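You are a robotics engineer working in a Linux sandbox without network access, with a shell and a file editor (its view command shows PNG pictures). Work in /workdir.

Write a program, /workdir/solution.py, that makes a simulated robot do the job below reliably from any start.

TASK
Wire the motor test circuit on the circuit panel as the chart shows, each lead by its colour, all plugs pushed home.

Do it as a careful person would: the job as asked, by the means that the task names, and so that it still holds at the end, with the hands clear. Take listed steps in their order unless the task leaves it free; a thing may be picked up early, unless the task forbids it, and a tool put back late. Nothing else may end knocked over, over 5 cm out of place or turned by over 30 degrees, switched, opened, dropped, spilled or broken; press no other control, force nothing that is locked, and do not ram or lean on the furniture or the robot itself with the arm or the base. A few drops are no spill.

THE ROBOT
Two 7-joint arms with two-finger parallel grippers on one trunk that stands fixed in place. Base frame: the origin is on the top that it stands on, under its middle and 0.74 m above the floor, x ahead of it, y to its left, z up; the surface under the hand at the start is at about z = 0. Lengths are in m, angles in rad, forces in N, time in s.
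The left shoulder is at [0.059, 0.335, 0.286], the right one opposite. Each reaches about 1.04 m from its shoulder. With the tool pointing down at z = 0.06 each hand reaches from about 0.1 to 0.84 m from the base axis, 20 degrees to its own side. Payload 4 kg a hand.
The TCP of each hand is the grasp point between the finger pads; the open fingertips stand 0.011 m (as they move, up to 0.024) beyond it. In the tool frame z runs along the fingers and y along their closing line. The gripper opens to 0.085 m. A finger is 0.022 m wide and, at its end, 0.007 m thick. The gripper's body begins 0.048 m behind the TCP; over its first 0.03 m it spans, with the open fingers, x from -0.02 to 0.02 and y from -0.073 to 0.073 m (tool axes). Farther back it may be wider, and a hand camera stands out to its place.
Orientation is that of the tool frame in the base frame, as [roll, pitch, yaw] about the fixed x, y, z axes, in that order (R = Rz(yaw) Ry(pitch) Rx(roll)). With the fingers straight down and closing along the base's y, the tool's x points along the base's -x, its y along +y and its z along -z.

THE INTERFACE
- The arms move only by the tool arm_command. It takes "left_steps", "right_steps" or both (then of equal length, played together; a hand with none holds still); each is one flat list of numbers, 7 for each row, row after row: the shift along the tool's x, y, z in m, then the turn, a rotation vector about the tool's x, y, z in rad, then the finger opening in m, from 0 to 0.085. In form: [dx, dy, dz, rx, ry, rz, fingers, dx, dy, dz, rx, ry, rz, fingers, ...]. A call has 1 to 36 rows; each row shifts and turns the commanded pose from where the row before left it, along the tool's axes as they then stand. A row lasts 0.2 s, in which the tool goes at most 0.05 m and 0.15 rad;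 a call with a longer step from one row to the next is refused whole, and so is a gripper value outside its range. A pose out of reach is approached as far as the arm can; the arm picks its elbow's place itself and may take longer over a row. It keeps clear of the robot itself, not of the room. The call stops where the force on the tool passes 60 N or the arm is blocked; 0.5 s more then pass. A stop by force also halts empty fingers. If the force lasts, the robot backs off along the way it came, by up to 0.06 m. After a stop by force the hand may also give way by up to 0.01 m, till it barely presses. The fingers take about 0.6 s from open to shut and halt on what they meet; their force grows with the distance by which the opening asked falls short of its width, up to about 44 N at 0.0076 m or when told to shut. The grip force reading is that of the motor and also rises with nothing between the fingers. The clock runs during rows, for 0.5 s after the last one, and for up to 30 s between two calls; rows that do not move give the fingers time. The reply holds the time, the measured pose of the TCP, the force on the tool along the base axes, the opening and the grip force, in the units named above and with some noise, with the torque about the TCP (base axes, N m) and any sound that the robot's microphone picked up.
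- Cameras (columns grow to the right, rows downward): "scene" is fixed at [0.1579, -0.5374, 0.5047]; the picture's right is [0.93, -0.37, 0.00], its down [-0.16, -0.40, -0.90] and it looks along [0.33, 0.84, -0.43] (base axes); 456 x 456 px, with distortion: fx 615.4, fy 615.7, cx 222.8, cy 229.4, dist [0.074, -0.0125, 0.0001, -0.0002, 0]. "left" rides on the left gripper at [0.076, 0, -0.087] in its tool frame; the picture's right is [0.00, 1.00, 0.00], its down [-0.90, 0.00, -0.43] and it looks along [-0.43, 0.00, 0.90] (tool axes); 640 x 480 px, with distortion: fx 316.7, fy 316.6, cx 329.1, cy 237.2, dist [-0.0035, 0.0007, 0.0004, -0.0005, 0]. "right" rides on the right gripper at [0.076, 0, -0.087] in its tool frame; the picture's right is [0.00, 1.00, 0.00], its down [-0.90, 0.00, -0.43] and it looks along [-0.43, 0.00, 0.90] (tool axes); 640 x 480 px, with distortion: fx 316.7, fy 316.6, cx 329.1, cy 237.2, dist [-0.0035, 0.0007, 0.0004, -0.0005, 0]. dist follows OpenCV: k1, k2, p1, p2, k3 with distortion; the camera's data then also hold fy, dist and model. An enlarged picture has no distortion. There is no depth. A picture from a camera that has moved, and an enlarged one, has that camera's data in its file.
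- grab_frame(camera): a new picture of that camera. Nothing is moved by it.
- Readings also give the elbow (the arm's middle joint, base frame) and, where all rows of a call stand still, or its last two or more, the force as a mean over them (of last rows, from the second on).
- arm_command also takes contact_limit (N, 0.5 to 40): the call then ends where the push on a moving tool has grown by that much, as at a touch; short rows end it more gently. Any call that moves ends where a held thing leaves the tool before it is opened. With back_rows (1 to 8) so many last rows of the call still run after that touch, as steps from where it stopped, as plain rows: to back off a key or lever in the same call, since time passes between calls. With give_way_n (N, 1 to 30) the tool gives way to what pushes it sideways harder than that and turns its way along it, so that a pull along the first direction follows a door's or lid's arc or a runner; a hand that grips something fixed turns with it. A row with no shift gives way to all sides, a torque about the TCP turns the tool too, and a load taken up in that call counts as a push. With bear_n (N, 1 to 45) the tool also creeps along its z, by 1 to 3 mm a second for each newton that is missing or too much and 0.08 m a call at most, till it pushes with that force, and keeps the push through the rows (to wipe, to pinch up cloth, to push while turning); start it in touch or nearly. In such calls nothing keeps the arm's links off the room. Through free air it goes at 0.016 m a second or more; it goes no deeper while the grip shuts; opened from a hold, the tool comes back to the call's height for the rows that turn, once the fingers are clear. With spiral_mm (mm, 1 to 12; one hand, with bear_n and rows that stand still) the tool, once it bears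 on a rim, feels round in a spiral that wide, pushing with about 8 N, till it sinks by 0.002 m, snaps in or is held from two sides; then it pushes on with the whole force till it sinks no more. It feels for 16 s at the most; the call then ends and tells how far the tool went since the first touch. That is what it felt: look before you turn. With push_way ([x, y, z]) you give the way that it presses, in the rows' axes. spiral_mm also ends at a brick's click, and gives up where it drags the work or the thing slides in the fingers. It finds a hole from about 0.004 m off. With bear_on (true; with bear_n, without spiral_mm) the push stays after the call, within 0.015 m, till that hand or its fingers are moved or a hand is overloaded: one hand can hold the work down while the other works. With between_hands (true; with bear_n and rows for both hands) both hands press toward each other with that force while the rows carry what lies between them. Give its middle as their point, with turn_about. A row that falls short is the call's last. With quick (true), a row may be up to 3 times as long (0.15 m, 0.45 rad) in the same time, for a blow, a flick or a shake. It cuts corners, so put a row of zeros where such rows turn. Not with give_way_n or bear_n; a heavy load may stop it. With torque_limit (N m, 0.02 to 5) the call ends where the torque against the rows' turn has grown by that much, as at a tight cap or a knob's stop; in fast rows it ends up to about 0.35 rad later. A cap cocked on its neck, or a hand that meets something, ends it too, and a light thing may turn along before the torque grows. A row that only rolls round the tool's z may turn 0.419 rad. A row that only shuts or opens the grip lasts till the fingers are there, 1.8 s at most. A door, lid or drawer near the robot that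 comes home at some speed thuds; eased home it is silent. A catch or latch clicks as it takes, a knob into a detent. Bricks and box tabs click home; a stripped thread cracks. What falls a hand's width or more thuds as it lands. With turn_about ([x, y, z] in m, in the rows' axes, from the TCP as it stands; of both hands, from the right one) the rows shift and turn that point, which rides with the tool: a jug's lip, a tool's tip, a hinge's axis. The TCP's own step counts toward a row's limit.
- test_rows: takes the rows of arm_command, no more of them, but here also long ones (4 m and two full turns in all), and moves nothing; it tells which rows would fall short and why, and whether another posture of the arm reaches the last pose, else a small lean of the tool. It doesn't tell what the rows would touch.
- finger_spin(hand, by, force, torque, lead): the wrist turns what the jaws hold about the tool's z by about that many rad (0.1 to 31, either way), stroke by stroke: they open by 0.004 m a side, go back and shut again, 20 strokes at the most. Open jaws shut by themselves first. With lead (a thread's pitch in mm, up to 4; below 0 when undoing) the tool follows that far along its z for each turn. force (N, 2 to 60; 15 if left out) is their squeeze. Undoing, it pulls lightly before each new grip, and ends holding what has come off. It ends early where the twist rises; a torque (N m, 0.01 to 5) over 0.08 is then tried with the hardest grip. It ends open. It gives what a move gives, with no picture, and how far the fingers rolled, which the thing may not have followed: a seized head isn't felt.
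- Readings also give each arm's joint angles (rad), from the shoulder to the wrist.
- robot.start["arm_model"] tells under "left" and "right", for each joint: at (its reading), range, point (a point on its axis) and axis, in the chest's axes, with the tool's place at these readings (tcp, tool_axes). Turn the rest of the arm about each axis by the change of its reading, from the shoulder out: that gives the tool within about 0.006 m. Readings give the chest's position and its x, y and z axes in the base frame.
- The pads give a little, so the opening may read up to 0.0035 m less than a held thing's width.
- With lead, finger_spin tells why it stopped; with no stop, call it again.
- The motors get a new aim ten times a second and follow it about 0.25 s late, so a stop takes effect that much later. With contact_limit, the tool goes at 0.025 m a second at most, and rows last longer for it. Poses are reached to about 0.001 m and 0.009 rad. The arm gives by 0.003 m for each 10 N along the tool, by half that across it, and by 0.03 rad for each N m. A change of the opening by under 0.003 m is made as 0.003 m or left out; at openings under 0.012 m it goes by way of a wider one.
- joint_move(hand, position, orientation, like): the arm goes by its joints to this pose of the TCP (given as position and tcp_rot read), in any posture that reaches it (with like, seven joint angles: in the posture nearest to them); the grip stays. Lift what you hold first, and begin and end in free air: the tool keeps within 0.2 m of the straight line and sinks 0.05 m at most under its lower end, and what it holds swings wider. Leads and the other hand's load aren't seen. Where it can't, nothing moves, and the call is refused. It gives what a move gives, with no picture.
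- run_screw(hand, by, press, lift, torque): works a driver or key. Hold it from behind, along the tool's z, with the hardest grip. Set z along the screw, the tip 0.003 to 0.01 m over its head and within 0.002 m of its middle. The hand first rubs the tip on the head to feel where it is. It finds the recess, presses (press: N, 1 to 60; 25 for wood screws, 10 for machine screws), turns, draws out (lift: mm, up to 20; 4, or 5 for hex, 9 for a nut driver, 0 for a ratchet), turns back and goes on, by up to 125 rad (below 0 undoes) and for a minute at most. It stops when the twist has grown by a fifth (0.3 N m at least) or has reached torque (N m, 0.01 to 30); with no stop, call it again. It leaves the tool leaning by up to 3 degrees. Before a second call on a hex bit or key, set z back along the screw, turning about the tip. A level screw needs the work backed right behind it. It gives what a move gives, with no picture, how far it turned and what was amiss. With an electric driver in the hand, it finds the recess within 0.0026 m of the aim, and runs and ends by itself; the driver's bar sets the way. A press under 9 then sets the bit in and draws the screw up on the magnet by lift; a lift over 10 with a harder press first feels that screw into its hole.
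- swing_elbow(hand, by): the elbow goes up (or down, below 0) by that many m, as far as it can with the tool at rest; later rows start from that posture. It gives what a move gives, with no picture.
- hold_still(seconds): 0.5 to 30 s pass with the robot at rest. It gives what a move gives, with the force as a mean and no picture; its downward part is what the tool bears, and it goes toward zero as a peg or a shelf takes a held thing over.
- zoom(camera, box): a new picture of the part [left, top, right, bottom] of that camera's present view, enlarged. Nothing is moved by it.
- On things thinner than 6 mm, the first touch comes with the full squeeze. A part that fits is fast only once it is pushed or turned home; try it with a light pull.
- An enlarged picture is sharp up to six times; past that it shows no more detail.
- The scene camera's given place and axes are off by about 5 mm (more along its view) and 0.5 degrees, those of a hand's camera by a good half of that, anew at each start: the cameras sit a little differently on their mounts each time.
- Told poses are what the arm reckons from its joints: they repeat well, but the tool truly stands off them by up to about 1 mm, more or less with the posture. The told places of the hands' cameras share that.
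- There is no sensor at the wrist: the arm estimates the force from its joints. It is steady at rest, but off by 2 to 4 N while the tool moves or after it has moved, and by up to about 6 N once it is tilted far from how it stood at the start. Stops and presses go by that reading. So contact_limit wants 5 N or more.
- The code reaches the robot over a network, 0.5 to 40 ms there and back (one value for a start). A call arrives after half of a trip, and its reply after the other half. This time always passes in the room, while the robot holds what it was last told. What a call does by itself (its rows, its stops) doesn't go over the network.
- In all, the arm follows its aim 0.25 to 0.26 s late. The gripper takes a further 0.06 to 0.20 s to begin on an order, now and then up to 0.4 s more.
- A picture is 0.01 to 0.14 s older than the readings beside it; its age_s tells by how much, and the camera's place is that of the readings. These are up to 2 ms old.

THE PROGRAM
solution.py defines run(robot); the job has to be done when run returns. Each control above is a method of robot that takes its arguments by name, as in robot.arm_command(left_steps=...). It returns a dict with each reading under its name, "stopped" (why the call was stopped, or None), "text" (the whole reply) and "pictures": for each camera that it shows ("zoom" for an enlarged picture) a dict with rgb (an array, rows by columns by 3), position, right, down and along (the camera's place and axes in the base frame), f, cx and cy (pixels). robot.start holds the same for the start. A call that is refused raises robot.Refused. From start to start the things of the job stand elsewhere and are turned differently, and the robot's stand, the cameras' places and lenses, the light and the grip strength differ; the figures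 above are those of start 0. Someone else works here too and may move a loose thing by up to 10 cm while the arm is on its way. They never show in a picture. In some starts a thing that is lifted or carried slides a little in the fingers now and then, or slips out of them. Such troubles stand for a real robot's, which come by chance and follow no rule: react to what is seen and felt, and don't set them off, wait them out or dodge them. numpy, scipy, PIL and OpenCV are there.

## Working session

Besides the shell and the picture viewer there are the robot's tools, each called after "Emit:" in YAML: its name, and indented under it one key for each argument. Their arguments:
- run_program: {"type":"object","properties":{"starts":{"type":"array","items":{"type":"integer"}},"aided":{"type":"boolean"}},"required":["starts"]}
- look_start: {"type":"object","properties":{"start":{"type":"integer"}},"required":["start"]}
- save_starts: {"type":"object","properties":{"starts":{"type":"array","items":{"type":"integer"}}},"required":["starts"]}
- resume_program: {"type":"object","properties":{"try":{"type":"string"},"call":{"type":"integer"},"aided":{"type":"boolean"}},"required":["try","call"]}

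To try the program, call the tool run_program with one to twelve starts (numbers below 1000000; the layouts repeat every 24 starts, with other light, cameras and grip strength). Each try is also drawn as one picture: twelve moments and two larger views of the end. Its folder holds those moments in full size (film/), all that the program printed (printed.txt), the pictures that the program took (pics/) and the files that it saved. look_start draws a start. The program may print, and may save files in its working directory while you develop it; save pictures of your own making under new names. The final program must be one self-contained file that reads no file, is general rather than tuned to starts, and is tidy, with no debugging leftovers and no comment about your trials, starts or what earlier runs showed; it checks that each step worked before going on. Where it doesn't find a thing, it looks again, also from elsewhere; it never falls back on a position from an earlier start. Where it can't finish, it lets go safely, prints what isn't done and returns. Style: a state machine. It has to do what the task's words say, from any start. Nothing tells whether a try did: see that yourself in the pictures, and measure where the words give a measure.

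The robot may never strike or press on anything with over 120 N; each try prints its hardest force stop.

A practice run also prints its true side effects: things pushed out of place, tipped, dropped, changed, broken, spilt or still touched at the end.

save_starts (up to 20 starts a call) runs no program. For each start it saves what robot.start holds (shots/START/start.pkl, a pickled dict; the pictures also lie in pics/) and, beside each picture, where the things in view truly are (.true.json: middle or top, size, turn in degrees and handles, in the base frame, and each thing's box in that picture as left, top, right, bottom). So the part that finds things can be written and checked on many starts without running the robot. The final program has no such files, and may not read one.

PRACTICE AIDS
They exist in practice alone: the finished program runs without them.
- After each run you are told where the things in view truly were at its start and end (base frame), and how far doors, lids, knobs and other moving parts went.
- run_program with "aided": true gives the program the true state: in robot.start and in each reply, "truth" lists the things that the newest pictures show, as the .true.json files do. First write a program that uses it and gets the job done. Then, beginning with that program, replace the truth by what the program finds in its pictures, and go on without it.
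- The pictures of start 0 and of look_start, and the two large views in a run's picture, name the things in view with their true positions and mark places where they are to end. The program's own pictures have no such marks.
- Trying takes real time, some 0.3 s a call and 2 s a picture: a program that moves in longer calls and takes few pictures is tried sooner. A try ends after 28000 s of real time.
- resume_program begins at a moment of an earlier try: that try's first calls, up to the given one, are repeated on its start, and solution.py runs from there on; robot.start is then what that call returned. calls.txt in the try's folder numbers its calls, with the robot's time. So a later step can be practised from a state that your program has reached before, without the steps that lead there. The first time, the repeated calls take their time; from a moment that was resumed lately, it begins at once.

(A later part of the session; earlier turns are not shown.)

```bash
cd /workdir; cat src/f_plans.py
```

```text
# ---------------------------------------------------------------- grips and plans

BITE = 0.007
HOVER = motion((0, 0, -0.07))
APPROACH = motion((0.025, 0, -0.045))
SAFE_HEIGHT = 0.16
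LEASH = 0.265
JAW_BOXES = np.vstack([HAND_BOXES, gripper_boxes(SLEEVE)[:FINGER_BOXES]])
JAW_POINTS = box_points(JAW_BOXES[[0, 1, 2, 3, -4, -3]], 0.004)
BODY_POINTS = box_points(HAND_BOXES[FINGER_BOXES:], 0.012)


def raised(pose):
    return shifted(pose, max(SAFE_HEIGHT - pose[2, 3], 0.01) * UP)


def plug_clearance(poses, plugs):
    """How near the gripper comes to any of the plugs."""
    if not plugs:
        return 1.0
    behind, radius = MM * np.array([(-14, 2), (-7, 2), (3, 5.5), (11, 5.5), (19, 5.5), (27, 4), (33, 3)]).T
    points = np.array([plug.at(behind) for plug in plugs])
    return min((box_distance(place(inverse(pose), points), HAND_BOXES) - radius).min() for pose in poses)


@dataclass(frozen=True)
class Pinch:
    """A way to take a lying plug from above.

    side is 1 with the camera over the pin and -1 with it over the cord. The tool leans toward
    the cord, rolls round the plug and is skewed against it by so many degrees, and its pads
    reach as far as bite behind the sleeve's front face.
    """
    hand: str
    side: int
    lean: float
    roll: float
    skew: float
    bite: float

    @property
    def cost(self):
        return (0.8 * (self.hand == "right") + 0.35 * (self.side < 0) + abs(self.lean) / 40
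                + min(abs(self.roll) / 20, 0.6) + abs(self.skew) / 25 + 30 * max(self.bite - 0.022, 0))

    def pose(self, plug, room):
        """The tool's pose, as deep as the ground allows, or None."""
        over = rotate(across(UP, plug.axis), plug.axis, self.roll)
        axis, lean = rotate(plug.axis, over, self.skew), np.radians(self.lean)
        down, onward = np.sin(lean) * axis - np.cos(lean) * over, np.cos(lean) * axis + np.sin(lean) * over
        tip = plug.at(self.bite) + 0.011 * onward if lean >= 0 else plug.at(self.bite - 0.022) - 0.011 * onward
        for depth in np.arange(5, 1.9, -0.25) * MM:
            pose = frame(tip + (depth / np.cos(lean) - FINGERTIP) * down, down, self.side * onward)
            if room.ground_distance(place(pose, FINGER_POINTS)).min() > (0.8 if self.roll else 1.4) * MM:
                return pose
        return None


def pinches(plug, for_hand_over):
    """The ways to take a plug, the most promising first."""
    rolls = (0, -8, 8) if abs(plug.axis[2]) < 0.5 else range(-150, 181, 30)
    shapes = ((0, 10, 20, 30, 45), rolls, (0, -10, 10), [BITE]) if for_hand_over else (
        (0, -20, 20, -40, 40, 60), rolls, (0, -20, 20), (0.022, 0.012, 0.034))
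    return sorted(itertools.starmap(Pinch, itertools.product(OTHER, (1, -1), *shapes)), key=lambda each: each.cost)


def between_jaws(plug):
    """A plug in tool axes, as the jaws set it when they shut."""
    return Plug(plug.front * (1, 0, 1), unit(plug.axis * (1, 0, 1)))


@dataclass(frozen=True)
class Takeover:
    """A way to take a held plug from behind.

    The taker's camera is twisted round the plug, away from the giver, and its tool leans
    against the plug, by so many degrees.
    """
    twist: float
    lean: float

    @property
    def cost(self):
        return 0.3 * bool(self.twist) + abs(self.twist) / 400 + abs(self.lean - 20) / 50

    def plug_frame(self, held):
        return frame(held.front, held.axis, rotate(across(-UP, held.axis), held.axis, self.twist))

    def pose(self, held):
        """The taker's pose in the giver's tool axes, or None if the hands would meet."""
        grip = self.plug_frame(held) @ motion(turn=(0, -np.radians(self.lean), 0)) @ motion(-FINGERTIP * UP)
        for stick_out in np.arange(11.5, 16.6, 0.5) * MM:
            pose = shifted(grip, -stick_out * held.axis)
            if box_distance(place(pose, JAW_POINTS), JAW_BOXES).min() > 1.8 * MM:
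                gaps = [box_distance(place(each, BODY_POINTS), HAND_BOXES).min() for each in (pose, pose @ APPROACH)]
                return pose if min(gaps) > 0.008 else None
        return None


TAKEOVERS = [Takeover(twist, lean) for twist in (0, -60, 60, -80, 80, -110, 110) for lean in (20, 10)]


@dataclass
class Meeting:
    """How a plug changes hands: the giver's path and the taker's grip."""
    path: list
    takeover: Takeover


class Planner:
    """Finds moves that the arms can make, without moving them."""

    def __init__(self, rig):
        self.rig, self.room = rig, rig.room

    def reach_down(self, stance, grip, other):
        """The path to over a grip near the table, and the stance when lifted again; or None."""
        rig, top = self.rig, raised(grip @ HOVER)
        if not rig.arms[stance.hand].within_reach(np.array([grip, grip @ HOVER, top])).all():
            return None
        if rig.clearance([grip], other, None) < 0 or not (found := rig.route(stance, top, other)):
            return None
        lifted = rig.trace(found[1], chain(top, grip @ HOVER, grip, grip @ HOVER, top), other)
        return lifted and (found[0] + chain(top, grip @ HOVER), lifted)

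    def upright(self, held, socket, height, camera):
        """The tool's pose that holds a plug's front face so high over a socket, its camera at an azimuth."""
        wanted = frame(self.room.socket(socket) + height * UP, -UP, heading(camera))
        return wanted @ inverse(frame(held.front, held.axis, heading(0)))

    def insertion(self, stance, held, socket, seated, other, leash):
        """The path to over a socket and the camera's azimuth there, or None.

        The cord leaves the fingers opposite the camera, and should go off the panel.
        """
        inward = azimuth(self.room.panel[:3, 1]) + 180 * (SOCKETS[socket][1] > 0)
        for turn in (0, -30, 30, -60, 60, 180, -90, 90, -135, 135):
            top, home = (self.upright(held, socket, height, inward + turn) for height in (0.075, 0))
            if not self.rig.arms[stance.hand].within_reach(home) or plug_clearance([home], seated) < 0.002:
                continue
            found = self.rig.route(stance, top, other, leash)
            if found and self.rig.trace(found[1], chain(top, home, home @ HOVER), other):
                return found[0], inward + turn
        return None

    def meeting_frames(self, giver):
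        """Plug frames for a handover, with x toward the taker's camera, and their costs."""
        edge = place(self.room.panel, (-PANEL_HALF[0], 0, 0))[1]
        sign = 1 if giver == "left" else -1
        x, y, z, turn, pitch, roll = np.array(list(itertools.product(
            (0.28, 0.32, 0.36, 0.40, 0.44), np.arange(-0.24, 0.121, 0.04), (0.17, 0.21),
            (-45, -20, 0, 20, 45), (10, 25, 40), (-45, -22, 0, 22, 45)))).T
        frames = np.tile(np.eye(4), (len(x), 1, 1))
        angles = np.column_stack([90 * sign + turn, 90 + pitch, 180 + roll])
        frames[:, :3, :3] = Rotation.from_euler("ZYZ", angles, degrees=True).as_matrix()
        frames[:, :3, 3] = np.column_stack([x, edge + y, z])
        costs = (4 * np.abs(x - 0.36) + 2.5 * np.abs(y - 0.12) + 4 * (z - 0.17) + np.abs(turn) / 100
                 + np.abs(pitch - 25) / 100 + np.abs(roll) / 200)
        return frames, costs

    def meeting(self, giver, held, taker, socket, seated, leash, takeovers=TAKEOVERS):
        """A handover, from the stances giver and taker, after which the plug can go into its socket."""
        rig, options = self.rig, []
        frames, costs = self.meeting_frames(giver.hand)
        costs += 0.15 * np.random.default_rng(0).random(len(costs))
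        if leash:
            costs[np.linalg.norm(frames[:, :3, 3] - leash[0], axis=1) > leash[1]] = np.inf
        for takeover in takeovers:
            if (grip := takeover.pose(held)) is None:
                continue
            gives = frames @ inverse(takeover.plug_frame(held))
            total, fit = costs + takeover.cost, np.isfinite(costs)
            for hand, poses in ((giver.hand, gives), (giver.hand, gives @ HOVER),
                                (taker.hand, gives @ grip), (taker.hand, gives @ grip @ APPROACH)):
                wrists = poses[:, :3, 3] - 0.31 * poses[:, :3, 2]
                fit &= rig.arms[hand].within_reach(poses) & (self.room.side_distance(wrists) > 0.07)
                fit &= poses[:, 2, 2] < -0.25
                total += np.maximum(poses[:, 2, 2] + 0.65, 0)
            best = np.flatnonzero(fit)[np.argsort(total[fit])][:400]
            for rank, index in enumerate(best[np.unique(np.geomspace(1, len(best), 24).astype(int) - 1)]
                                         if len(best) else []):
                options.append((total[index] + 0.03 * rank, gives[index], grip, takeover))
        for _, give, grip, takeover in sorted(options, key=lambda option: option[0])[:60]:
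            take = give @ grip
            if rig.clearance([give, take], None, 0.1).min() < 0:
                continue
            path, giving = rig.route(giver, give, taker, leash) or (None, None)
            near = giving and rig.route(taker, take @ APPROACH, giving)
            taking = near and rig.trace(near[1], chain(take @ APPROACH, take), giving)
            gone = taking and rig.trace(giving, chain(give, give @ HOVER), taking)
            if gone and self.insertion(taking, held.moved(inverse(grip)), socket, seated, gone, leash):
                return Meeting(path, takeover)
        return None

    def laying(self, stance, held, others, leash, avoid):
        """The path that brings a held plug down at a free place where it is easy to take; or None."""
        rig, other = self.rig, self.rig.stance(OTHER[stance.hand])
        edge = place(self.room.panel, (-PANEL_HALF[0], 0, 0))[1]
        now, options = held.moved(stance.pose), []
        for x, y, yaw in itertools.product(np.arange(0.24, 0.47, 0.03), edge + np.arange(0.05, 0.25, 0.03),
                                           range(0, 360, 30)):
            plug = Plug(np.array([x, y, SLEEVE / 2 + MM]), heading(yaw))
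            if leash and np.linalg.norm(plug.at(PLUG_BODY) - leash[0]) > leash[1] - 0.02:
                continue
            away = unit((plug.front - leash[0]) * (1, 1, 0)) if leash else heading(135)
            space = min([np.linalg.norm(plug.middle - each.middle) for each in [*others, *avoid]] + [0.07])
            options.append((angle_between(plug.axis, away) / 120 + angle_between(plug.axis, now.axis) / 300
                            + 3 * abs(x - 0.36) + 2 * abs(y - edge - 0.14) - 25 * space, plug))
        options = [plug for _, plug in sorted(options, key=lambda option: option[0]) if self.is_handy(plug)][:40]
        for pitch, plug in itertools.product((0, 15, 30, 50, 75), options):
            rise = max((PIN * np.sin(np.radians(pitch)) - 0.003), 0)
            wanted = frame(plug.front + rise * UP, heading(azimuth(plug.axis), pitch), np.cross(UP, plug.axis))
            for side in (1, -1):
                pose = wanted @ inverse(frame(held.front, held.axis, np.array([0, side, 0])))
                top = raised(pose @ HOVER)
                if pose[2, 2] > -0.4 or rig.clearance([pose], other, None) < 0 or plug_clearance([pose], others) < 0:
                    continue
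                found = rig.route(stance, top, other, leash)
                if found and rig.trace(found[1], chain(top, pose, pose @ HOVER), other):
                    return found[0] + chain(top, shifted(pose, 0.012 * UP)), pose
        return None

    def is_handy(self, plug):
        """Whether the left hand can take a plug that lies so, with its tool upright."""
        grip = frame(plug.front + 0.02 * UP, -UP, plug.axis)
        return (self.rig.arms["left"].within_reach(np.array([grip, shifted(grip, 0.02 * heading(180))])).all()
                and self.room.side_distance(plug.front[None] + 0.1 * UP)[0] > 0.11)
```

```bash
cd /workdir; cat src/g_job.py
```

```text
# ---------------------------------------------------------------- the job

@dataclass
class Errand:
    """One plug on its way to a socket."""
    colour: str
    socket: str
    plug: Plug
    pinch: Pinch
    direct: bool


class Job:
    """The state machine: each state is a method that gives the next state."""

    MOST_TROUBLES = 30

    def __init__(self, robot):
        self.room = Room()
        self.rig = Rig(robot, self.room)
        self.planner = Planner(self.rig)
        self.wiring = None
        self.seated = {}
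        self.loose = {}
        self.views = []
        self.errand = None
        self.holder, self.held = None, None
        self.failed = []

    def run(self):
        state, troubles, ready = self.survey, 0, False
        while state:
            try:
                state = state()
                ready = ready or state == self.watch
            except Trouble as trouble:
                troubles += 1
                print(f"{state.__name__}: {trouble}")
                if troubles > self.MOST_TROUBLES:
                    break
                state = self.recover if ready else state
        self.finish()

    # ------------------------------------------------------------ what is known

    @property
    def standing(self):
        return [Plug(self.room.socket(name), -UP) for name in self.seated]

    def other_plugs(self, plug=None):
        return self.standing + [each for plugs in self.loose.values() for each in plugs if each is not plug]

    def open_sockets(self, colour):
        return sorted((name for name in self.wiring[colour] if name not in self.seated),
                      key=lambda name: SOCKETS[name][0])

    def leash(self, colour):
        """The top of a lead's seated plug and how far the other plug may go from it."""
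        for name in self.wiring[colour]:
            if name in self.seated:
                return self.room.socket(name) + PLUG_BODY * UP, LEASH
        return None

    @property
    def socket_points(self):
        return place(self.room.panel, SOCKET_POINTS)

    def check_hold(self):
        if not 0.004 < self.rig.width(self.holder) < 0.0155:
            raise Trouble(f"the {self.holder} hand does not hold the {self.errand.colour} plug")

    # ------------------------------------------------------------ getting to know the room

    def survey(self):
        """Find the walls, the panel and the chart, roughly."""
        rig, room = self.rig, self.room
        for hand in OTHER:
            rig.grip(hand, NARROW)
        starts = {hand: rig.pose(hand) for hand in OTHER}
        for shift in ((0, 0, 0), (-0.07, 0, 0), (0, -0.1, 0), (-0.07, -0.1, 0), (0, 0.08, 0), (0.04, -0.2, 0)):
            for hand in OTHER:
                if room.panel is not None and room.chart is not None and len(room.walls) == 2:
                    return self.calibrate
                if any(shift):
                    found = rig.route(rig.stance(hand), shifted(starts[hand], shift), rig.stance(OTHER[hand]))
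                    if not found or hand == "left" and shift[1] > 0:
                        continue
                    rig.move(hand, found[0])
                view = rig.look(hand)
                if hand == "left":
                    self.find_walls(view)
                if hand == "right" or any(shift):
                    room.panel = search_panel(view) if room.panel is None else room.panel
                    room.chart = search_chart(view) if room.chart is None else room.chart
        raise Trouble("the walls, the panel and the chart were not all found")

    def find_walls(self, view):
        walls = self.room.walls
        if "left" not in walls:
            if not (wall := find_wall(view, np.arange(86, 94.1, 0.5), (view.eye[1] + 0.05, 1.0), (-0.62, -0.1))):
                return
            walls["left"] = wall
        normal, offset = walls["left"]
        if "back" not in walls:
            if wall := find_wall(view, [azimuth(normal) - 90], (0.55, 0.95), (offset - 0.35, offset - 0.02)):
                walls["back"] = wall

    def calibrate(self):
        """Measure how the cameras sit on the hands, from several views of the sockets."""
        rig, room, sightings = self.rig, self.room, []
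        for hand, tops in (("right", (180, 90, 0)), ("left", (90, 0, -90))):
            if np.linalg.norm(rig.pose(OTHER[hand])[:2, 3] - room.panel[:2, 3]) < 0.3:
                rig.make_room(OTHER[hand], room.panel[:3, 3])
            for top in tops:
                if rig.take_view(hand, self.socket_points, -UP, 0.27, heading(top)):
                    view = rig.look(hand, self.socket_points, 0.03)
                    pose = search_panel(view, room.panel)
                    pose = search_panel(rig.look(hand)) if pose is None else pose
                    if pose is not None:
                        if gap(pose, room.panel)[0] > 0.02:
                            sightings.clear()
                        room.panel = pose
                        sightings.append((hand, view, panel_collars(view, pose)))
            rig.raise_elbow(hand)
        counts = [sum(np.isfinite(pixels).sum() // 2 for each, _, pixels in sightings if each == hand)
                  for hand in OTHER]
        if min(counts) < 14:
            raise Trouble("too few sockets were seen")
        mounts, panel, miss = calibrate(sightings, room.panel)
        if miss > 0.6:
            raise Trouble("the views of the panel disagree")
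        rig.mount, room.panel = mounts, panel
        return self.read

    def read(self):
        """Read from the chart which lead joins which sockets."""
        rig, room = self.rig, self.room
        for hand, turn, down in (("left", -15, 45), ("right", 10, 45), ("right", 20, 30), ("left", -25, 30)):
            dots = place(room.chart @ CHART_FACE, DOT_POINTS)
            corners = place(room.chart @ CHART_FACE, grid((-0.2, 0.2), (0.01, 0.25)).reshape(-1, 3))
            sight = heading(azimuth(room.chart[:3, 1]) + turn, down)
            if not rig.take_view(hand, np.vstack([dots, dots, corners]), sight, 0.34):
                rig.make_room(hand, dots.mean(0))
                continue
            view = rig.look(hand, corners, 0.02)
            chart = search_chart(view)
            if chart is not None:
                room.chart, self.wiring = chart, read_chart(view, chart)
            if self.wiring:
                print("chart:", "; ".join(f"{colour} {a} to {b}" for colour, (a, b) in self.wiring.items()))
                return self.watch
            rig.make_room(hand, dots.mean(0))
        raise Trouble("the chart could not be read")

    # ------------------------------------------------------------ choosing a plug

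    def zones(self):
        """Patches of the table to look over, the likeliest first."""
        x, y = self.room.panel[:2, 3]
        beside = (y + PANEL_HALF[0] + self.room.walls["left"][1]) / 2 - 0.03
        patch = grid(np.linspace(-1, 1, 5), np.linspace(-1, 1, 5)).reshape(-1, 3)
        for middle, half in (((0.34, beside, 0), 0.17), ((x, y + 0.08, FACE), 0.14), ((0.22, beside, 0), 0.12),
                             ((0.5, beside, 0), 0.12), ((x, y - 0.1, FACE), 0.15), ((0.34, beside, 0), 0.1)):
            points = middle + half * patch
            yield points[(self.room.side_distance(points) > 0.02) & (self.room.ground_distance(points) > -MM)]

    def look_over(self, points):
        """Views of these points from both hands."""
        rig = self.rig
        sights = {"right": heading(75, 48), "left": heading(-60, 80)}
        for hand in OTHER:
            rig.raise_elbow(hand)
        stuck = [hand for hand in OTHER if not rig.take_view(hand, points, sights[hand], 0.38)]
        for hand in stuck:
            rig.take_view(hand, points, sights[hand], 0.34)
        return [rig.look(hand, points, 0.05) for hand in OTHER]

    def watch(self):
        """Find the loose plugs and choose the next one."""
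        if len(self.seated) == 2 * len(self.wiring):
            return self.inspect
        started = [colour for colour in self.wiring if len(self.open_sockets(colour)) == 1]
        for round_, points in enumerate(itertools.chain(self.zones(), self.zones())):
            self.views = self.look_over(points)
            self.loose = {colour: find_plugs(self.views, colour, self.room, self.standing)[:count]
                          for colour in self.wiring if (count := len(self.open_sockets(colour)))}
            self.errand = self.choose(started if started and round_ < 3 else list(self.loose))
            if self.errand:
                return self.pick
        raise Trouble("no plug was found that a hand can take")

    def crowding(self, colour, plug):
        """How much of other leads lies on and beside a plug's sleeve."""
        aside = unit(np.cross(plug.axis, UP))
        points = plug.at(np.arange(-0.016, 0.03, 0.002))[:, None] + np.outer(np.arange(-7, 8) * 0.002, aside)
        return sum(self.views[0].sample(self.views[0].tint(other), points).mean()
                   for other in COLOURS if other != colour)

    def choose(self, colours):
        """An errand for one of these leads: straight to a socket if that can be done, else to a better place."""
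        def cost(colour, plug):
            return (np.linalg.norm(plug.middle - self.room.panel[:3, 3]) + 2 * self.crowding(colour, plug)
                    - 0.3 * plug.match + 0.15 * len(self.failures_near(plug)))

        plugs = sorted(((colour, plug) for colour in colours for plug in self.loose[colour]),
                       key=lambda pair: cost(*pair))
        for direct, margin in ((True, MM), (False, MM), (True, -0.008), (False, -0.008)):
            for colour, plug in plugs:
                socket = self.open_sockets(colour)[0]
                if pinch := self.find_pinch(colour, socket, plug, direct, margin):
                    return Errand(colour, socket, plug, pinch, direct)
        return None

    def failures_near(self, plug):
        return [pinch for each, pinch in self.failed if np.linalg.norm(each.middle - plug.middle) < 0.015]

    def find_pinch(self, colour, socket, plug, direct, margin):
        rig, failed, tries = self.rig, self.failures_near(plug), {hand: 0 for hand in OTHER}
        if direct and sum(pinch.bite == BITE for pinch in failed) >= 2:
            return None
        for pinch in pinches(plug, direct):
            if pinch in failed or tries[pinch.hand] >= 8 or (grip := pinch.pose(plug, self.room)) is None:
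                continue
            if plug_clearance([grip, grip @ motion(-0.012 * UP)], self.other_plugs(plug)) < margin:
                continue
            if found := self.planner.reach_down(rig.stance(pinch.hand), grip, None):
                tries[pinch.hand] += 1
                held, taker = between_jaws(plug.moved(inverse(grip))), rig.stance(OTHER[pinch.hand])
                if not direct or self.planner.meeting(found[1], held, taker, socket, self.standing,
                                                      self.leash(colour)):
                    return pinch
        return None

    # ------------------------------------------------------------ moving a plug

    def pick(self):
        """Take the chosen plug and lift it."""
        rig, room, errand = self.rig, self.room, self.errand
        hand, other = errand.pinch.hand, OTHER[errand.pinch.hand]
        self.failed.append((errand.plug, errand.pinch))
        grip = errand.pinch.pose(errand.plug, room)
        if not (found := self.planner.reach_down(rig.stance(hand), grip, rig.stance(other))):
            rig.make_room(other, errand.plug.front)
            if not (found := self.planner.reach_down(rig.stance(hand), grip, rig.stance(other))):
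                raise Trouble("the way to the plug is not free")
        rig.move(hand, found[0])

        close = rig.look(hand, errand.plug.ends, 0.02)
        plugs = find_plugs([close, *self.views], errand.colour, room, self.standing, errand.plug)
        plug = min(plugs, key=lambda each: np.linalg.norm(each.front - errand.plug.front), default=None)
        if (plug is None or np.linalg.norm(plug.middle - errand.plug.middle) > 0.015
                or angle_between(plug.axis, errand.plug.axis) > 25):
            raise Trouble(f"the {errand.colour} plug is not where it was seen")
        if (grip := errand.pinch.pose(plug, room)) is None:
            raise Trouble("the fingers have no room beside the plug")
        near = grip @ motion(-0.016 * UP)
        if not rig.trace(rig.stance(hand), chain(rig.pose(hand), near, grip), rig.stance(other)):
            raise Trouble("the plug is out of reach")
        rig.line(hand, near, 0.02)
        if rig.play(hand, sweep(rig.pose(hand), grip, 0.004), contact_limit=8):
            rig.line(hand, rig.pose(hand) @ motion(-1.5 * MM * UP))
        self.holder, self.held = hand, between_jaws(plug.moved(inverse(rig.pose(hand))))
        if self.held.at(min(errand.pinch.bite, 0.011))[2] > FINGERTIP + MM:
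            raise Trouble("the fingers landed on something")
        rig.grip(hand, 0)
        self.check_hold()
        rig.move(hand, chain(rig.pose(hand), grip @ HOVER, raised(grip @ HOVER), pace=0.02))
        self.check_hold()
        self.failed.pop()
        return self.hand_over if errand.direct else self.lay_down

    def measure_held(self, first):
        """Where the held plug is, trusting the first hand's camera most."""
        rig = self.rig
        expected = self.held.moved(rig.pose(self.holder))
        views = [rig.look(hand, expected.ends, 0.012) for hand in (first, OTHER[first])]
        plug = refit_plug(views, self.errand.colour, expected)
        if plug is None:
            raise Trouble(f"the {self.errand.colour} plug is not seen in the fingers")
        self.held = between_jaws(plug.moved(inverse(rig.pose(self.holder))))
        return plug

    def hand_over(self):
        """Pass the plug to the other hand, which takes it from behind."""
        rig, errand, giver, taker = self.rig, self.errand, self.holder, OTHER[self.holder]
        self.failed.append((errand.plug, errand.pinch))
        for attempt in range(3):
            meeting = self.planner.meeting(rig.stance(giver), self.held, rig.stance(taker), errand.socket,
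                                           self.standing, self.leash(errand.colour))
            if not meeting:
                rig.make_room(taker, rig.pose(giver)[:3, 3])
                continue
            rig.move(giver, meeting.path)
            self.check_hold()
            rig.go(taker, rig.pose(giver) @ meeting.takeover.pose(self.held) @ APPROACH)
            plug = self.measure_held(taker)
            if (grip := meeting.takeover.pose(self.held)) is None:
                continue
            grip = shifted(rig.pose(giver) @ grip, plug.front - place(rig.pose(giver), self.held.front))
            path = chain(rig.pose(taker), grip @ APPROACH, grip @ motion((0.004, 0, -0.012)), pace=0.02)
            if rig.trace(rig.stance(taker), path + [grip], rig.stance(giver)):
                break
        else:
            raise Trouble("the hands cannot meet")
        rig.move(taker, path)
        rig.line(taker, grip, 0.004, contact_limit=9)
        rig.trim(taker, grip)
        held = between_jaws(plug.moved(inverse(rig.pose(taker))))
        rig.grip(taker, 0)
        if not 0.007 < rig.width(taker) < 0.0135:
            raise Trouble(f"the {taker} hand missed the plug")
        self.holder, self.held = taker, held
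        rig.grip(giver, NARROW)
        rig.line(giver, rig.pose(giver) @ HOVER, 0.02)
        self.check_hold()
        self.failed.pop()
        return self.insert

    def relocate_panel(self, hand):
        """Follow the panel, should it have moved."""
        rig, room = self.rig, self.room
        pose = locate_panel(rig.look(hand, self.socket_points, 0.02), room.panel)
        if pose is not None:
            room.panel = pose
        return pose is not None

    def insert(self):
        """Carry the plug over its socket, push it home and let it go."""
        rig, planner, errand, hand = self.rig, self.planner, self.errand, self.holder
        for attempt in range(3):
            found = planner.insertion(rig.stance(hand), self.held, errand.socket, self.standing,
                                      rig.stance(OTHER[hand]), self.leash(errand.colour))
            if not found:
                rig.make_room(OTHER[hand], self.room.socket(errand.socket))
                continue
            path, camera = found
            rig.move(hand, path)
            self.check_hold()
            socket, pose = self.room.socket(errand.socket), rig.pose(hand)
            side = pose[:3, 1] * np.sign(pose[:3, 1] @ (socket - rig.pose(OTHER[hand])[:3, 3]))
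            watched = np.vstack([self.held.moved(pose).at(np.linspace(-PIN, 0.005, 4)), socket + 0.01 * UP])
            rig.take_view(OTHER[hand], watched, heading(azimuth(side), 35), 0.25)
            self.relocate_panel(hand) or self.relocate_panel(OTHER[hand])
            if np.linalg.norm(self.room.socket(errand.socket) - socket) > 0.01:
                continue
            self.measure_held(hand)
            if self.push_home(camera):
                break
            rig.line(hand, planner.upright(self.held, errand.socket, 0.075, camera), 0.015)
        else:
            raise Trouble(f"the {errand.colour} plug did not go into {errand.socket}")
        self.seated[errand.socket] = errand.colour
        self.release()
        print(f"{errand.colour} plug is in {errand.socket}")
        return self.watch

    def push_home(self, camera):
        """Feel the held plug into its socket and press it down; tells whether it went home."""
        rig, hand = self.rig, self.holder
        above, inside = (self.planner.upright(self.held, self.errand.socket, PIN + height, camera)
                         for height in (0.006, -0.005))
        rig.line(hand, above, 0.015)
        rig.trim(hand, above)
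        rig.play(hand, sweep(rig.pose(hand), inside, 0.003), contact_limit=7)
        if place(rig.pose(hand), self.held.front)[2] > FACE + PIN + 0.003:
            return False
        for options in ({"bear_n": 25, "spiral_mm": 3}, {"bear_n": 35}):
            rig.command(hand, [np.zeros(6)] * 4, push_way=self.held.axis.tolist(), **options)
            self.check_hold()
            left = place(rig.pose(hand), self.held.front)[2] - FACE
            if left < (0.003 if "snap" in rig.reading["text"] else MM):
                return True
            if left > PIN - 0.003:
                break
        return False

    def release(self):
        """Open the holding hand and draw it back, away from the cord."""
        rig, hand = self.rig, self.holder
        rig.grip(hand, NARROW)
        self.holder = self.held = None
        pose = rig.pose(hand)
        path = chain(pose, pose @ motion((0.004, 0, -0.03)), raised(pose @ motion((0.02, 0, -0.08))), pace=0.02)
        if rig.trace(rig.stance(hand), path, rig.stance(OTHER[hand])):
            rig.move(hand, path)
        rig.back_off(hand)

    def lay_down(self):
        """Put the held plug down at a place where it is easy to take."""
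        rig, errand, hand = self.rig, self.errand, self.holder
        for attempt in range(2):
            found = self.planner.laying(rig.stance(hand), self.held, self.other_plugs(errand.plug),
                                        self.leash(errand.colour), [plug for plug, _ in self.failed])
            if found:
                rig.move(hand, found[0])
                rig.play(hand, sweep(rig.pose(hand), found[1], 0.004), contact_limit=7)
                break
            rig.make_room(OTHER[hand], rig.pose(hand)[:3, 3])
        self.release()
        return self.watch

    def recover(self):
        """Free the hands after a step has failed."""
        rig = self.rig
        for hand in sorted(OTHER, key=lambda each: each == self.holder):
            if hand != self.holder or rig.opening[hand] or rig.width(hand) < 0.004:
                rig.grip(hand, NARROW)
                self.holder = None if hand == self.holder else self.holder
            rig.back_off(hand)
        return self.lay_down if self.holder else self.watch

    # ------------------------------------------------------------ the end

    def inspect(self):
        return None

    def finish(self):
        missing = [f"{colour} in {name}" for colour in self.wiring or () for name in self.open_sockets(colour)]
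        print("not done:" if missing else "done", ", ".join(missing))


def run(robot):
    Job(robot).run()
```

```bash
cd /workdir; ls runs; ls runs/012_start0 | head -20; cat runs/012_start0/log.txt | cut -c1-220
```

```text
002_start1
004_start0
005_start0
006_start0
007_start0
008_start0
009_start0
010_start0
010_start11
010_start19
010_start21
010_start5
010_start9
011_start0
012_start0
012_start5
calls.txt
film
film.png
log.txt
pics
printed.txt
solution.py
state_0.pkl
state_103.pkl
state_107.pkl
state_113.pkl
state_117.pkl
state_120.pkl
state_124.pkl
state_129.pkl
state_136.pkl
state_140.pkl
state_143.pkl
state_147.pkl
state_152.pkl
SURVEY #0 t=0
CALIBRATE #4 t=3
   make room right
   cal rms 0.45 [12, 12, 12, 12, 11, 10]
READ #18 t=32
   make room left
   make room right
>> chart: red BATTERY + to SWITCH 2; yellow SWITCH 1 to METER +; green BATTERY - to MOTOR -; blue METER - to MOTOR +
   cpu 6
WATCH #26 t=54
   green BATTERY - [0.441 0.299 0.004] az 168 el 4 m 0.58 ('left', 1, 0, 0, 0, 0.007) True {'r': 2, 'y': 2, 'g': 2, 'b': 2}
   cpu 28
PICK #32 t=74
HAND_OVER #38 t=112
   meet [0.364 0.405 0.187] (0, 10)
   held [-7.3 18.7] ang 82 moved [-3.7 -2.1] 8 m 0.39 w 10.8 err [-2.6 -3.5  5.5] tilt 33/62
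   cpu 25
INSERT #48 t=151
   held [ 0.8 40.7] ang 11 moved [-1.5  5.4] 2 m 0.56 w 10.8 err [-0.6 -1.9  1.1] tilt 88/5
  #57 arm_command: stopped in row 4 (right hand): it sank and bears again, or i ['the right tool went since the first touch: [-0.0021, 0.0001, -0.0113]', 'heard: snap']
   home True cam 184 [0.6 0.9 0.8] F [-1.  -2.5  1.9]
>> green plug is in BATTERY -
WATCH #59 t=170
   green MOTOR - [0.444 0.343 0.005] az 75 el 0 m 0.53 ('left', 1, 0, 0, 0, 0.007) True {'r': 2, 'y': 2, 'g': 1, 'b': 2}
PICK #64 t=180
HAND_OVER #70 t=192
   meet [0.36  0.365 0.186] (0, 20)
>> hand_over: the green plug is not seen in the fingers
RECOVER #74 t=196
LAY_DOWN #77 t=200
  #79 arm_command: stopped in row 6 (left hand): the force on the tool changed  []
WATCH #81 t=209
   green MOTOR - [0.363 0.384 0.005] az 106 el 2 m 0.51 ('left', 1, 0, 0, 0, 0.007) True {'r': 2, 'y': 2, 'g': 1, 'b': 2}
PICK #86 t=215
HAND_OVER #92 t=227
   meet [0.36  0.366 0.188] (0, 20)
>> hand_over: the green plug is not seen in the fingers
RECOVER #96 t=230
LAY_DOWN #99 t=234
WATCH #103 t=243
   green MOTOR - [0.391 0.447 0.004] az 90 el -3 m 0.51 ('left', 1, 0, 0, 0, 0.007) True {'r': 2, 'y': 2, 'g': 1, 'b': 2}
PICK #107 t=247
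HAND_OVER #113 t=259
   meet [0.36  0.366 0.188] (0, 20)
>> hand_over: the green plug is not seen in the fingers
RECOVER #117 t=262
LAY_DOWN #120 t=266
WATCH #124 t=276
   green MOTOR - [0.331 0.356 0.005] az 116 el 3 m 0.49 ('left', 1, 0, 0, 0, 0.007) True {'r': 2, 'y': 2, 'g': 1, 'b': 2}
PICK #129 t=281
   make room right
HAND_OVER #136 t=296
   meet [0.36  0.365 0.187] (0, 20)
>> hand_over: the green plug is not seen in the fingers
RECOVER #140 t=302
LAY_DOWN #143 t=306
WATCH #147 t=315
   green MOTOR - [0.358 0.446 0.004] az 84 el -3 m 0.53 ('left', 1, 0, 0, 0, 0.007) True {'r': 2, 'y': 2, 'g': 1, 'b': 2}
PICK #152 t=321
HAND_OVER #158 t=333
   meet [0.36  0.366 0.186] (0, 20)
>> hand_over: the green plug is not seen in the fingers
RECOVER #162 t=336
LAY_DOWN #165 t=340
WATCH #169 t=350
   green MOTOR - [0.36  0.414 0.004] az 95 el -4 m 0.46 ('left', 1, 0, 0, 0, 0.007) True {'r': 2, 'y': 2, 'g': 1, 'b': 2}
PICK #173 t=354
HAND_OVER #179 t=366
   meet [0.36  0.366 0.188] (0, 20)
>> hand_over: the green plug is not seen in the fingers
RECOVER #183 t=369
LAY_DOWN #186 t=373
WATCH #190 t=383
   green MOTOR - [0.419 0.381 0.003] az 62 el -38 m 0.42 ('left', 1, 20, 0, 0, 0.022) False {'r': 2, 'y': 2, 'g': 1, 'b': 2}
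PICK #194 t=387
>> pick: the green plug is not where it was seen
RECOVER #196 t=392
WATCH #199 t=396
   green MOTOR - [0.419 0.383 0.005] az 69 el 3 m 0.52 ('left', 1, 0, 0, 10, 0.007) True {'r': 2, 'y': 2, 'g': 1, 'b': 2}
PICK #203 t=400
HAND_OVER #209 t=412
   meet [0.36  0.366 0.189] (0, 20)
>> hand_over: the green plug is not seen in the fingers
RECOVER #213 t=415
LAY_DOWN #216 t=419
WATCH #220 t=429
   green MOTOR - [0.389 0.357 0.005] az 79 el 3 m 0.50 ('left', 1, 0, 0, 0, 0.007) True {'r': 2, 'y': 2, 'g': 1, 'b': 2}
PICK #224 t=433
   make room right
>> pick: the green plug is not where it was seen
RECOVER #227 t=441
WATCH #230 t=445
   green MOTOR - [0.389 0.357 0.005] az 78 el 0 m 0.58 ('left', 1, 10, 0, 0, 0.007) True {'r': 2, 'y': 2, 'g': 1, 'b': 2}
PICK #234 t=451
HAND_OVER #240 t=462
   meet [0.36  0.363 0.19 ] (0, 20)
>> hand_over: the green plug is not seen in the fingers
RECOVER #244 t=466
LAY_DOWN #247 t=471
WATCH #251 t=479
   green MOTOR - [0.397 0.416 0.004] az 76 el -3 m 0.51 ('left', 1, 0, 0, 0, 0.007) True {'r': 2, 'y': 2, 'g': 1, 'b': 2}
PICK #255 t=484
HAND_OVER #261 t=495
   meet [0.36  0.367 0.188] (0, 20)
>> hand_over: the green plug is not seen in the fingers
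RECOVER #265 t=499
LAY_DOWN #268 t=502
WATCH #272 t=512
   green MOTOR - [0.361 0.358 0.005] az 95 el 3 m 0.50 ('left', 1, 0, 0, 0, 0.007) True {'r': 2, 'y': 2, 'g': 1, 'b': 2}
PICK #276 t=516
   make room right
HAND_OVER #283 t=531
   meet [0.36  0.365 0.186] (0, 20)
>> hand_over: the green plug is not seen in the fingers
RECOVER #287 t=536
LAY_DOWN #290 t=540
WATCH #294 t=550
   green MOTOR - [0.421 0.356 0.006] az 60 el 3 m 0.57 ('left', 1, 0, 0, -10, 0.007) True {'r': 2, 'y': 2, 'g': 1, 'b': 2}
PICK #299 t=555
   make room right
HAND_OVER #306 t=571
   meet [0.36  0.365 0.185] (0, 20)
>> hand_over: the green plug is not seen in the fingers
RECOVER #310 t=577
LAY_DOWN #313 t=581
WATCH #317 t=591
   green MOTOR - [0.42  0.325 0.006] az 60 el 0 m 0.35 ('left', 1, 0, 0, 0, 0.007) True {'r': 2, 'y': 2, 'g': 1, 'b': 2}
PICK #321 t=595
   make room right
HAND_OVER #328 t=610
   meet [0.36  0.366 0.186] (0, 20)
>> hand_over: the green plug is not seen in the fingers
RECOVER #332 t=615
LAY_DOWN #335 t=619
WATCH #339 t=629
   green MOTOR - [0.39  0.382 0.003] az 78 el -41 m 0.42 ('left', 1, 0, 0, 0, 0.034) False {'r': 2, 'y': 2, 'g': 1, 'b': 2}
PICK #343 t=633
>> pick: the green plug is not where it was seen
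RECOVER #345 t=639
WATCH #348 t=643
   green MOTOR - [0.39  0.384 0.006] az 82 el 3 m 0.56 ('left', 1, 0, 0, 0, 0.007) True {'r': 2, 'y': 2, 'g': 1, 'b': 2}
PICK #352 t=647
HAND_OVER #358 t=659
   meet [0.36  0.366 0.188] (0, 20)
>> hand_over: the green plug is not seen in the fingers
RECOVER #362 t=662
LAY_DOWN #365 t=666
WATCH #369 t=676
   green MOTOR - [0.421 0.412 0.005] az 61 el -38 m 0.44 ('left', 1, 0, 0, 0, 0.034) False {'r': 2, 'y': 2, 'g': 1, 'b': 2}
PICK #373 t=680
>> pick: the green plug is not where it was seen
RECOVER #375 t=686
WATCH #378 t=690
   green MOTOR - [0.422 0.413 0.005] az 66 el -5 m 0.52 ('left', 1, -20, 0, 0, 0.012) False {'r': 2, 'y': 2, 'g': 1, 'b': 2}
PICK #382 t=694
LAY_DOWN #388 t=707
WATCH #392 t=715
   green MOTOR - [0.365 0.336 0.005] az 54 el -2 m 0.54 ('left', 1, 0, 0, 0, 0.007) True {'r': 2, 'y': 2, 'g': 1, 'b': 2}
PICK #396 t=719
   make room right
>> pick: the green plug is not where it was seen
RECOVER #399 t=726
WATCH #402 t=730
   green MOTOR - [0.366 0.336 0.005] az 54 el -2 m 0.54 ('left', 1, 10, 0, 0, 0.007) True {'r': 2, 'y': 2, 'g': 1, 'b': 2}
PICK #406 t=736
   make room right
HAND_OVER #413 t=751
   meet [0.36  0.363 0.19 ] (0, 20)
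>> hand_over: the green plug is not seen in the fingers
RECOVER #417 t=757
LAY_DOWN #420 t=761
WATCH #424 t=769
   green MOTOR - [0.426 0.435 0.005] az 49 el -0 m 0.52 ('left', 1, 0, 0, 0, 0.007) True {'r': 2, 'y': 2, 'g': 1, 'b': 2}
PICK #428 t=774
HAND_OVER #434 t=786
   meet [0.36  0.366 0.187] (0, 20)
>> hand_over: the green plug is not seen in the fingers
RECOVER #438 t=789
LAY_DOWN #441 t=793
WATCH #445 t=803
   green MOTOR - [0.335 0.382 0.005] az 86 el -1 m 0.53 ('left', 1, 0, 0, 10, 0.007) True {'r': 2, 'y': 2, 'g': 1, 'b': 2}
PICK #449 t=807
HAND_OVER #455 t=819
   meet [0.36  0.366 0.188] (0, 20)
>> hand_over: the green plug is not seen in the fingers
RECOVER #459 t=822
LAY_DOWN #462 t=826
  #464 arm_command: stopped in row 6 (left hand): the force on the tool changed  []
WATCH #466 t=836
   green MOTOR - [0.335 0.416 0.004] az 74 el -3 m 0.52 ('left', 1, 0, 0, 0, 0.007) True {'r': 2, 'y': 2, 'g': 1, 'b': 2}
PICK #470 t=840
>> pick: the fingers have no room beside the plug
RECOVER #472 t=844
WATCH #475 t=848
   green MOTOR - [0.335 0.416 0.004] az 74 el -3 m 0.51 ('left', 1, 10, 0, 0, 0.007) True {'r': 2, 'y': 2, 'g': 1, 'b': 2}
PICK #479 t=852
HAND_OVER #485 t=864
   meet [0.36  0.363 0.192] (0, 20)
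>> hand_over: the green plug is not seen in the fingers
RECOVER #489 t=867
LAY_DOWN #492 t=871
WATCH #496 t=880
   green MOTOR - [0.36  0.383 0.005] az 73 el 2 m 0.47 ('left', 1, 10, 0, 0, 0.007) True {'r': 2, 'y': 2, 'g': 1, 'b': 2}
PICK #500 t=884
   make room right
HAND_OVER #507 t=899
   meet [0.36  0.363 0.19 ] (0, 20)
   held [-6.4 18.7] ang 74 moved [-1.8 -3. ] 6 m 0.36 w 10.8 err [-1.6 -2.5  5. ] tilt 31/65
   meet [0.36  0.367 0.184] (0, 10)
>> hand_over: the green plug is not seen in the fingers
RECOVER #515 t=908
LAY_DOWN #518 t=912
  #520 arm_command: stopped in row 3 (left hand): the force on the tool changed  []
WATCH #522 t=920
   green MOTOR - [0.328 0.438 0.012] az 83 el 4 m 0.60 ('right', 1, 20, -8, -10, 0.007) True {'r': 2, 'y': 2, 'g': 1, 'b': 2}
   cpu 18
PICK #526 t=926
>> pick: the plug is out of reach
RECOVER #528 t=946
WATCH #531 t=949
   green MOTOR - [0.329 0.438 0.012] az 83 el 6 m 0.59 ('right', 1, 20, 0, -10, 0.007) True {'r': 2, 'y': 2, 'g': 1, 'b': 2}
   cpu 18
PICK #536 t=954
>> pick: the plug is out of reach
RECOVER #538 t=975
WATCH #541 t=978
   green MOTOR - [0.329 0.438 0.012] az 83 el 7 m 0.60 ('left', 1, -20, 0, 0, 0.012) False {'r': 2, 'y': 2, 'g': 1, 'b': 2}
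PICK #545 t=982
>> pick: the fingers landed on something
RECOVER #549 t=991
WATCH #552 t=996
   green MOTOR - [0.33  0.44  0.005] az 84 el 0 m 0.59 ('left', 1, 0, 0, -20, 0.022) False {'r': 2, 'y': 2, 'g': 1, 'b': 2}
PICK #557 t=1000
LAY_DOWN #563 t=1012
  #565 arm_command: stopped in row 5 (left hand): the force on the tool changed  []
WATCH #567 t=1021
   green MOTOR - [0.391 0.418 0.005] az 62 el -0 m 0.52 ('left', 1, 10, 0, 0, 0.007) True {'r': 2, 'y': 2, 'g': 1, 'b': 2}
PICK #572 t=1026
>> pick: the plug is out of reach
RECOVER #574 t=1030
WATCH #577 t=1034
   green MOTOR - [0.392 0.418 0.005] az 62 el -0 m 0.52 ('left', 1, 0, 0, 0, 0.022) False {'r': 2, 'y': 2, 'g': 1, 'b': 2}
PICK #581 t=1037
LAY_DOWN #587 t=1049
WATCH #591 t=1057
   green MOTOR - [0.359 0.42  0.005] az 73 el -2 m 0.49 ('left', 1, 10, 0, 0, 0.007) True {'r': 2, 'y': 2, 'g': 1, 'b': 2}
PICK #595 t=1060
HAND_OVER #601 t=1072
   meet [0.36  0.363 0.189] (0, 20)
>> hand_over: the green plug is not seen in the fingers
RECOVER #605 t=1076
LAY_DOWN #608 t=1080
WATCH #612 t=1089
   green MOTOR - [0.368 0.441 0.003] az 70 el -37 m 0.47 ('left', 1, 20, 0, 0, 0.022) False {'r': 2, 'y': 2, 'g': 1, 'b': 2}
PICK #616 t=1094
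>> pick: the green plug is not where it was seen
RECOVER #618 t=1100
WATCH #621 t=1104
   green MOTOR - [0.369 0.443 0.004] az 69 el -3 m 0.52 ('left', 1, 10, 0, 0, 0.007) True {'r': 2, 'y': 2, 'g': 1, 'b': 2}
PICK #625 t=1108
HAND_OVER #631 t=1120
   meet [0.36  0.362 0.188] (0, 20)
   held [-5.  17.9] ang 72 moved [-1.1 -2.1] 7 m 0.37 w 10.8 err [-1.2 -2.2  4.7] tilt 32/63
   meet [0.36  0.365 0.185] (0, 10)
>> hand_over: the green plug is not seen in the fingers
>> not done: red in BATTERY +, red in SWITCH 2, yellow in SWITCH 1, yellow in METER +, green in MOTOR -, blue in METER -, blue in MOTOR +
```

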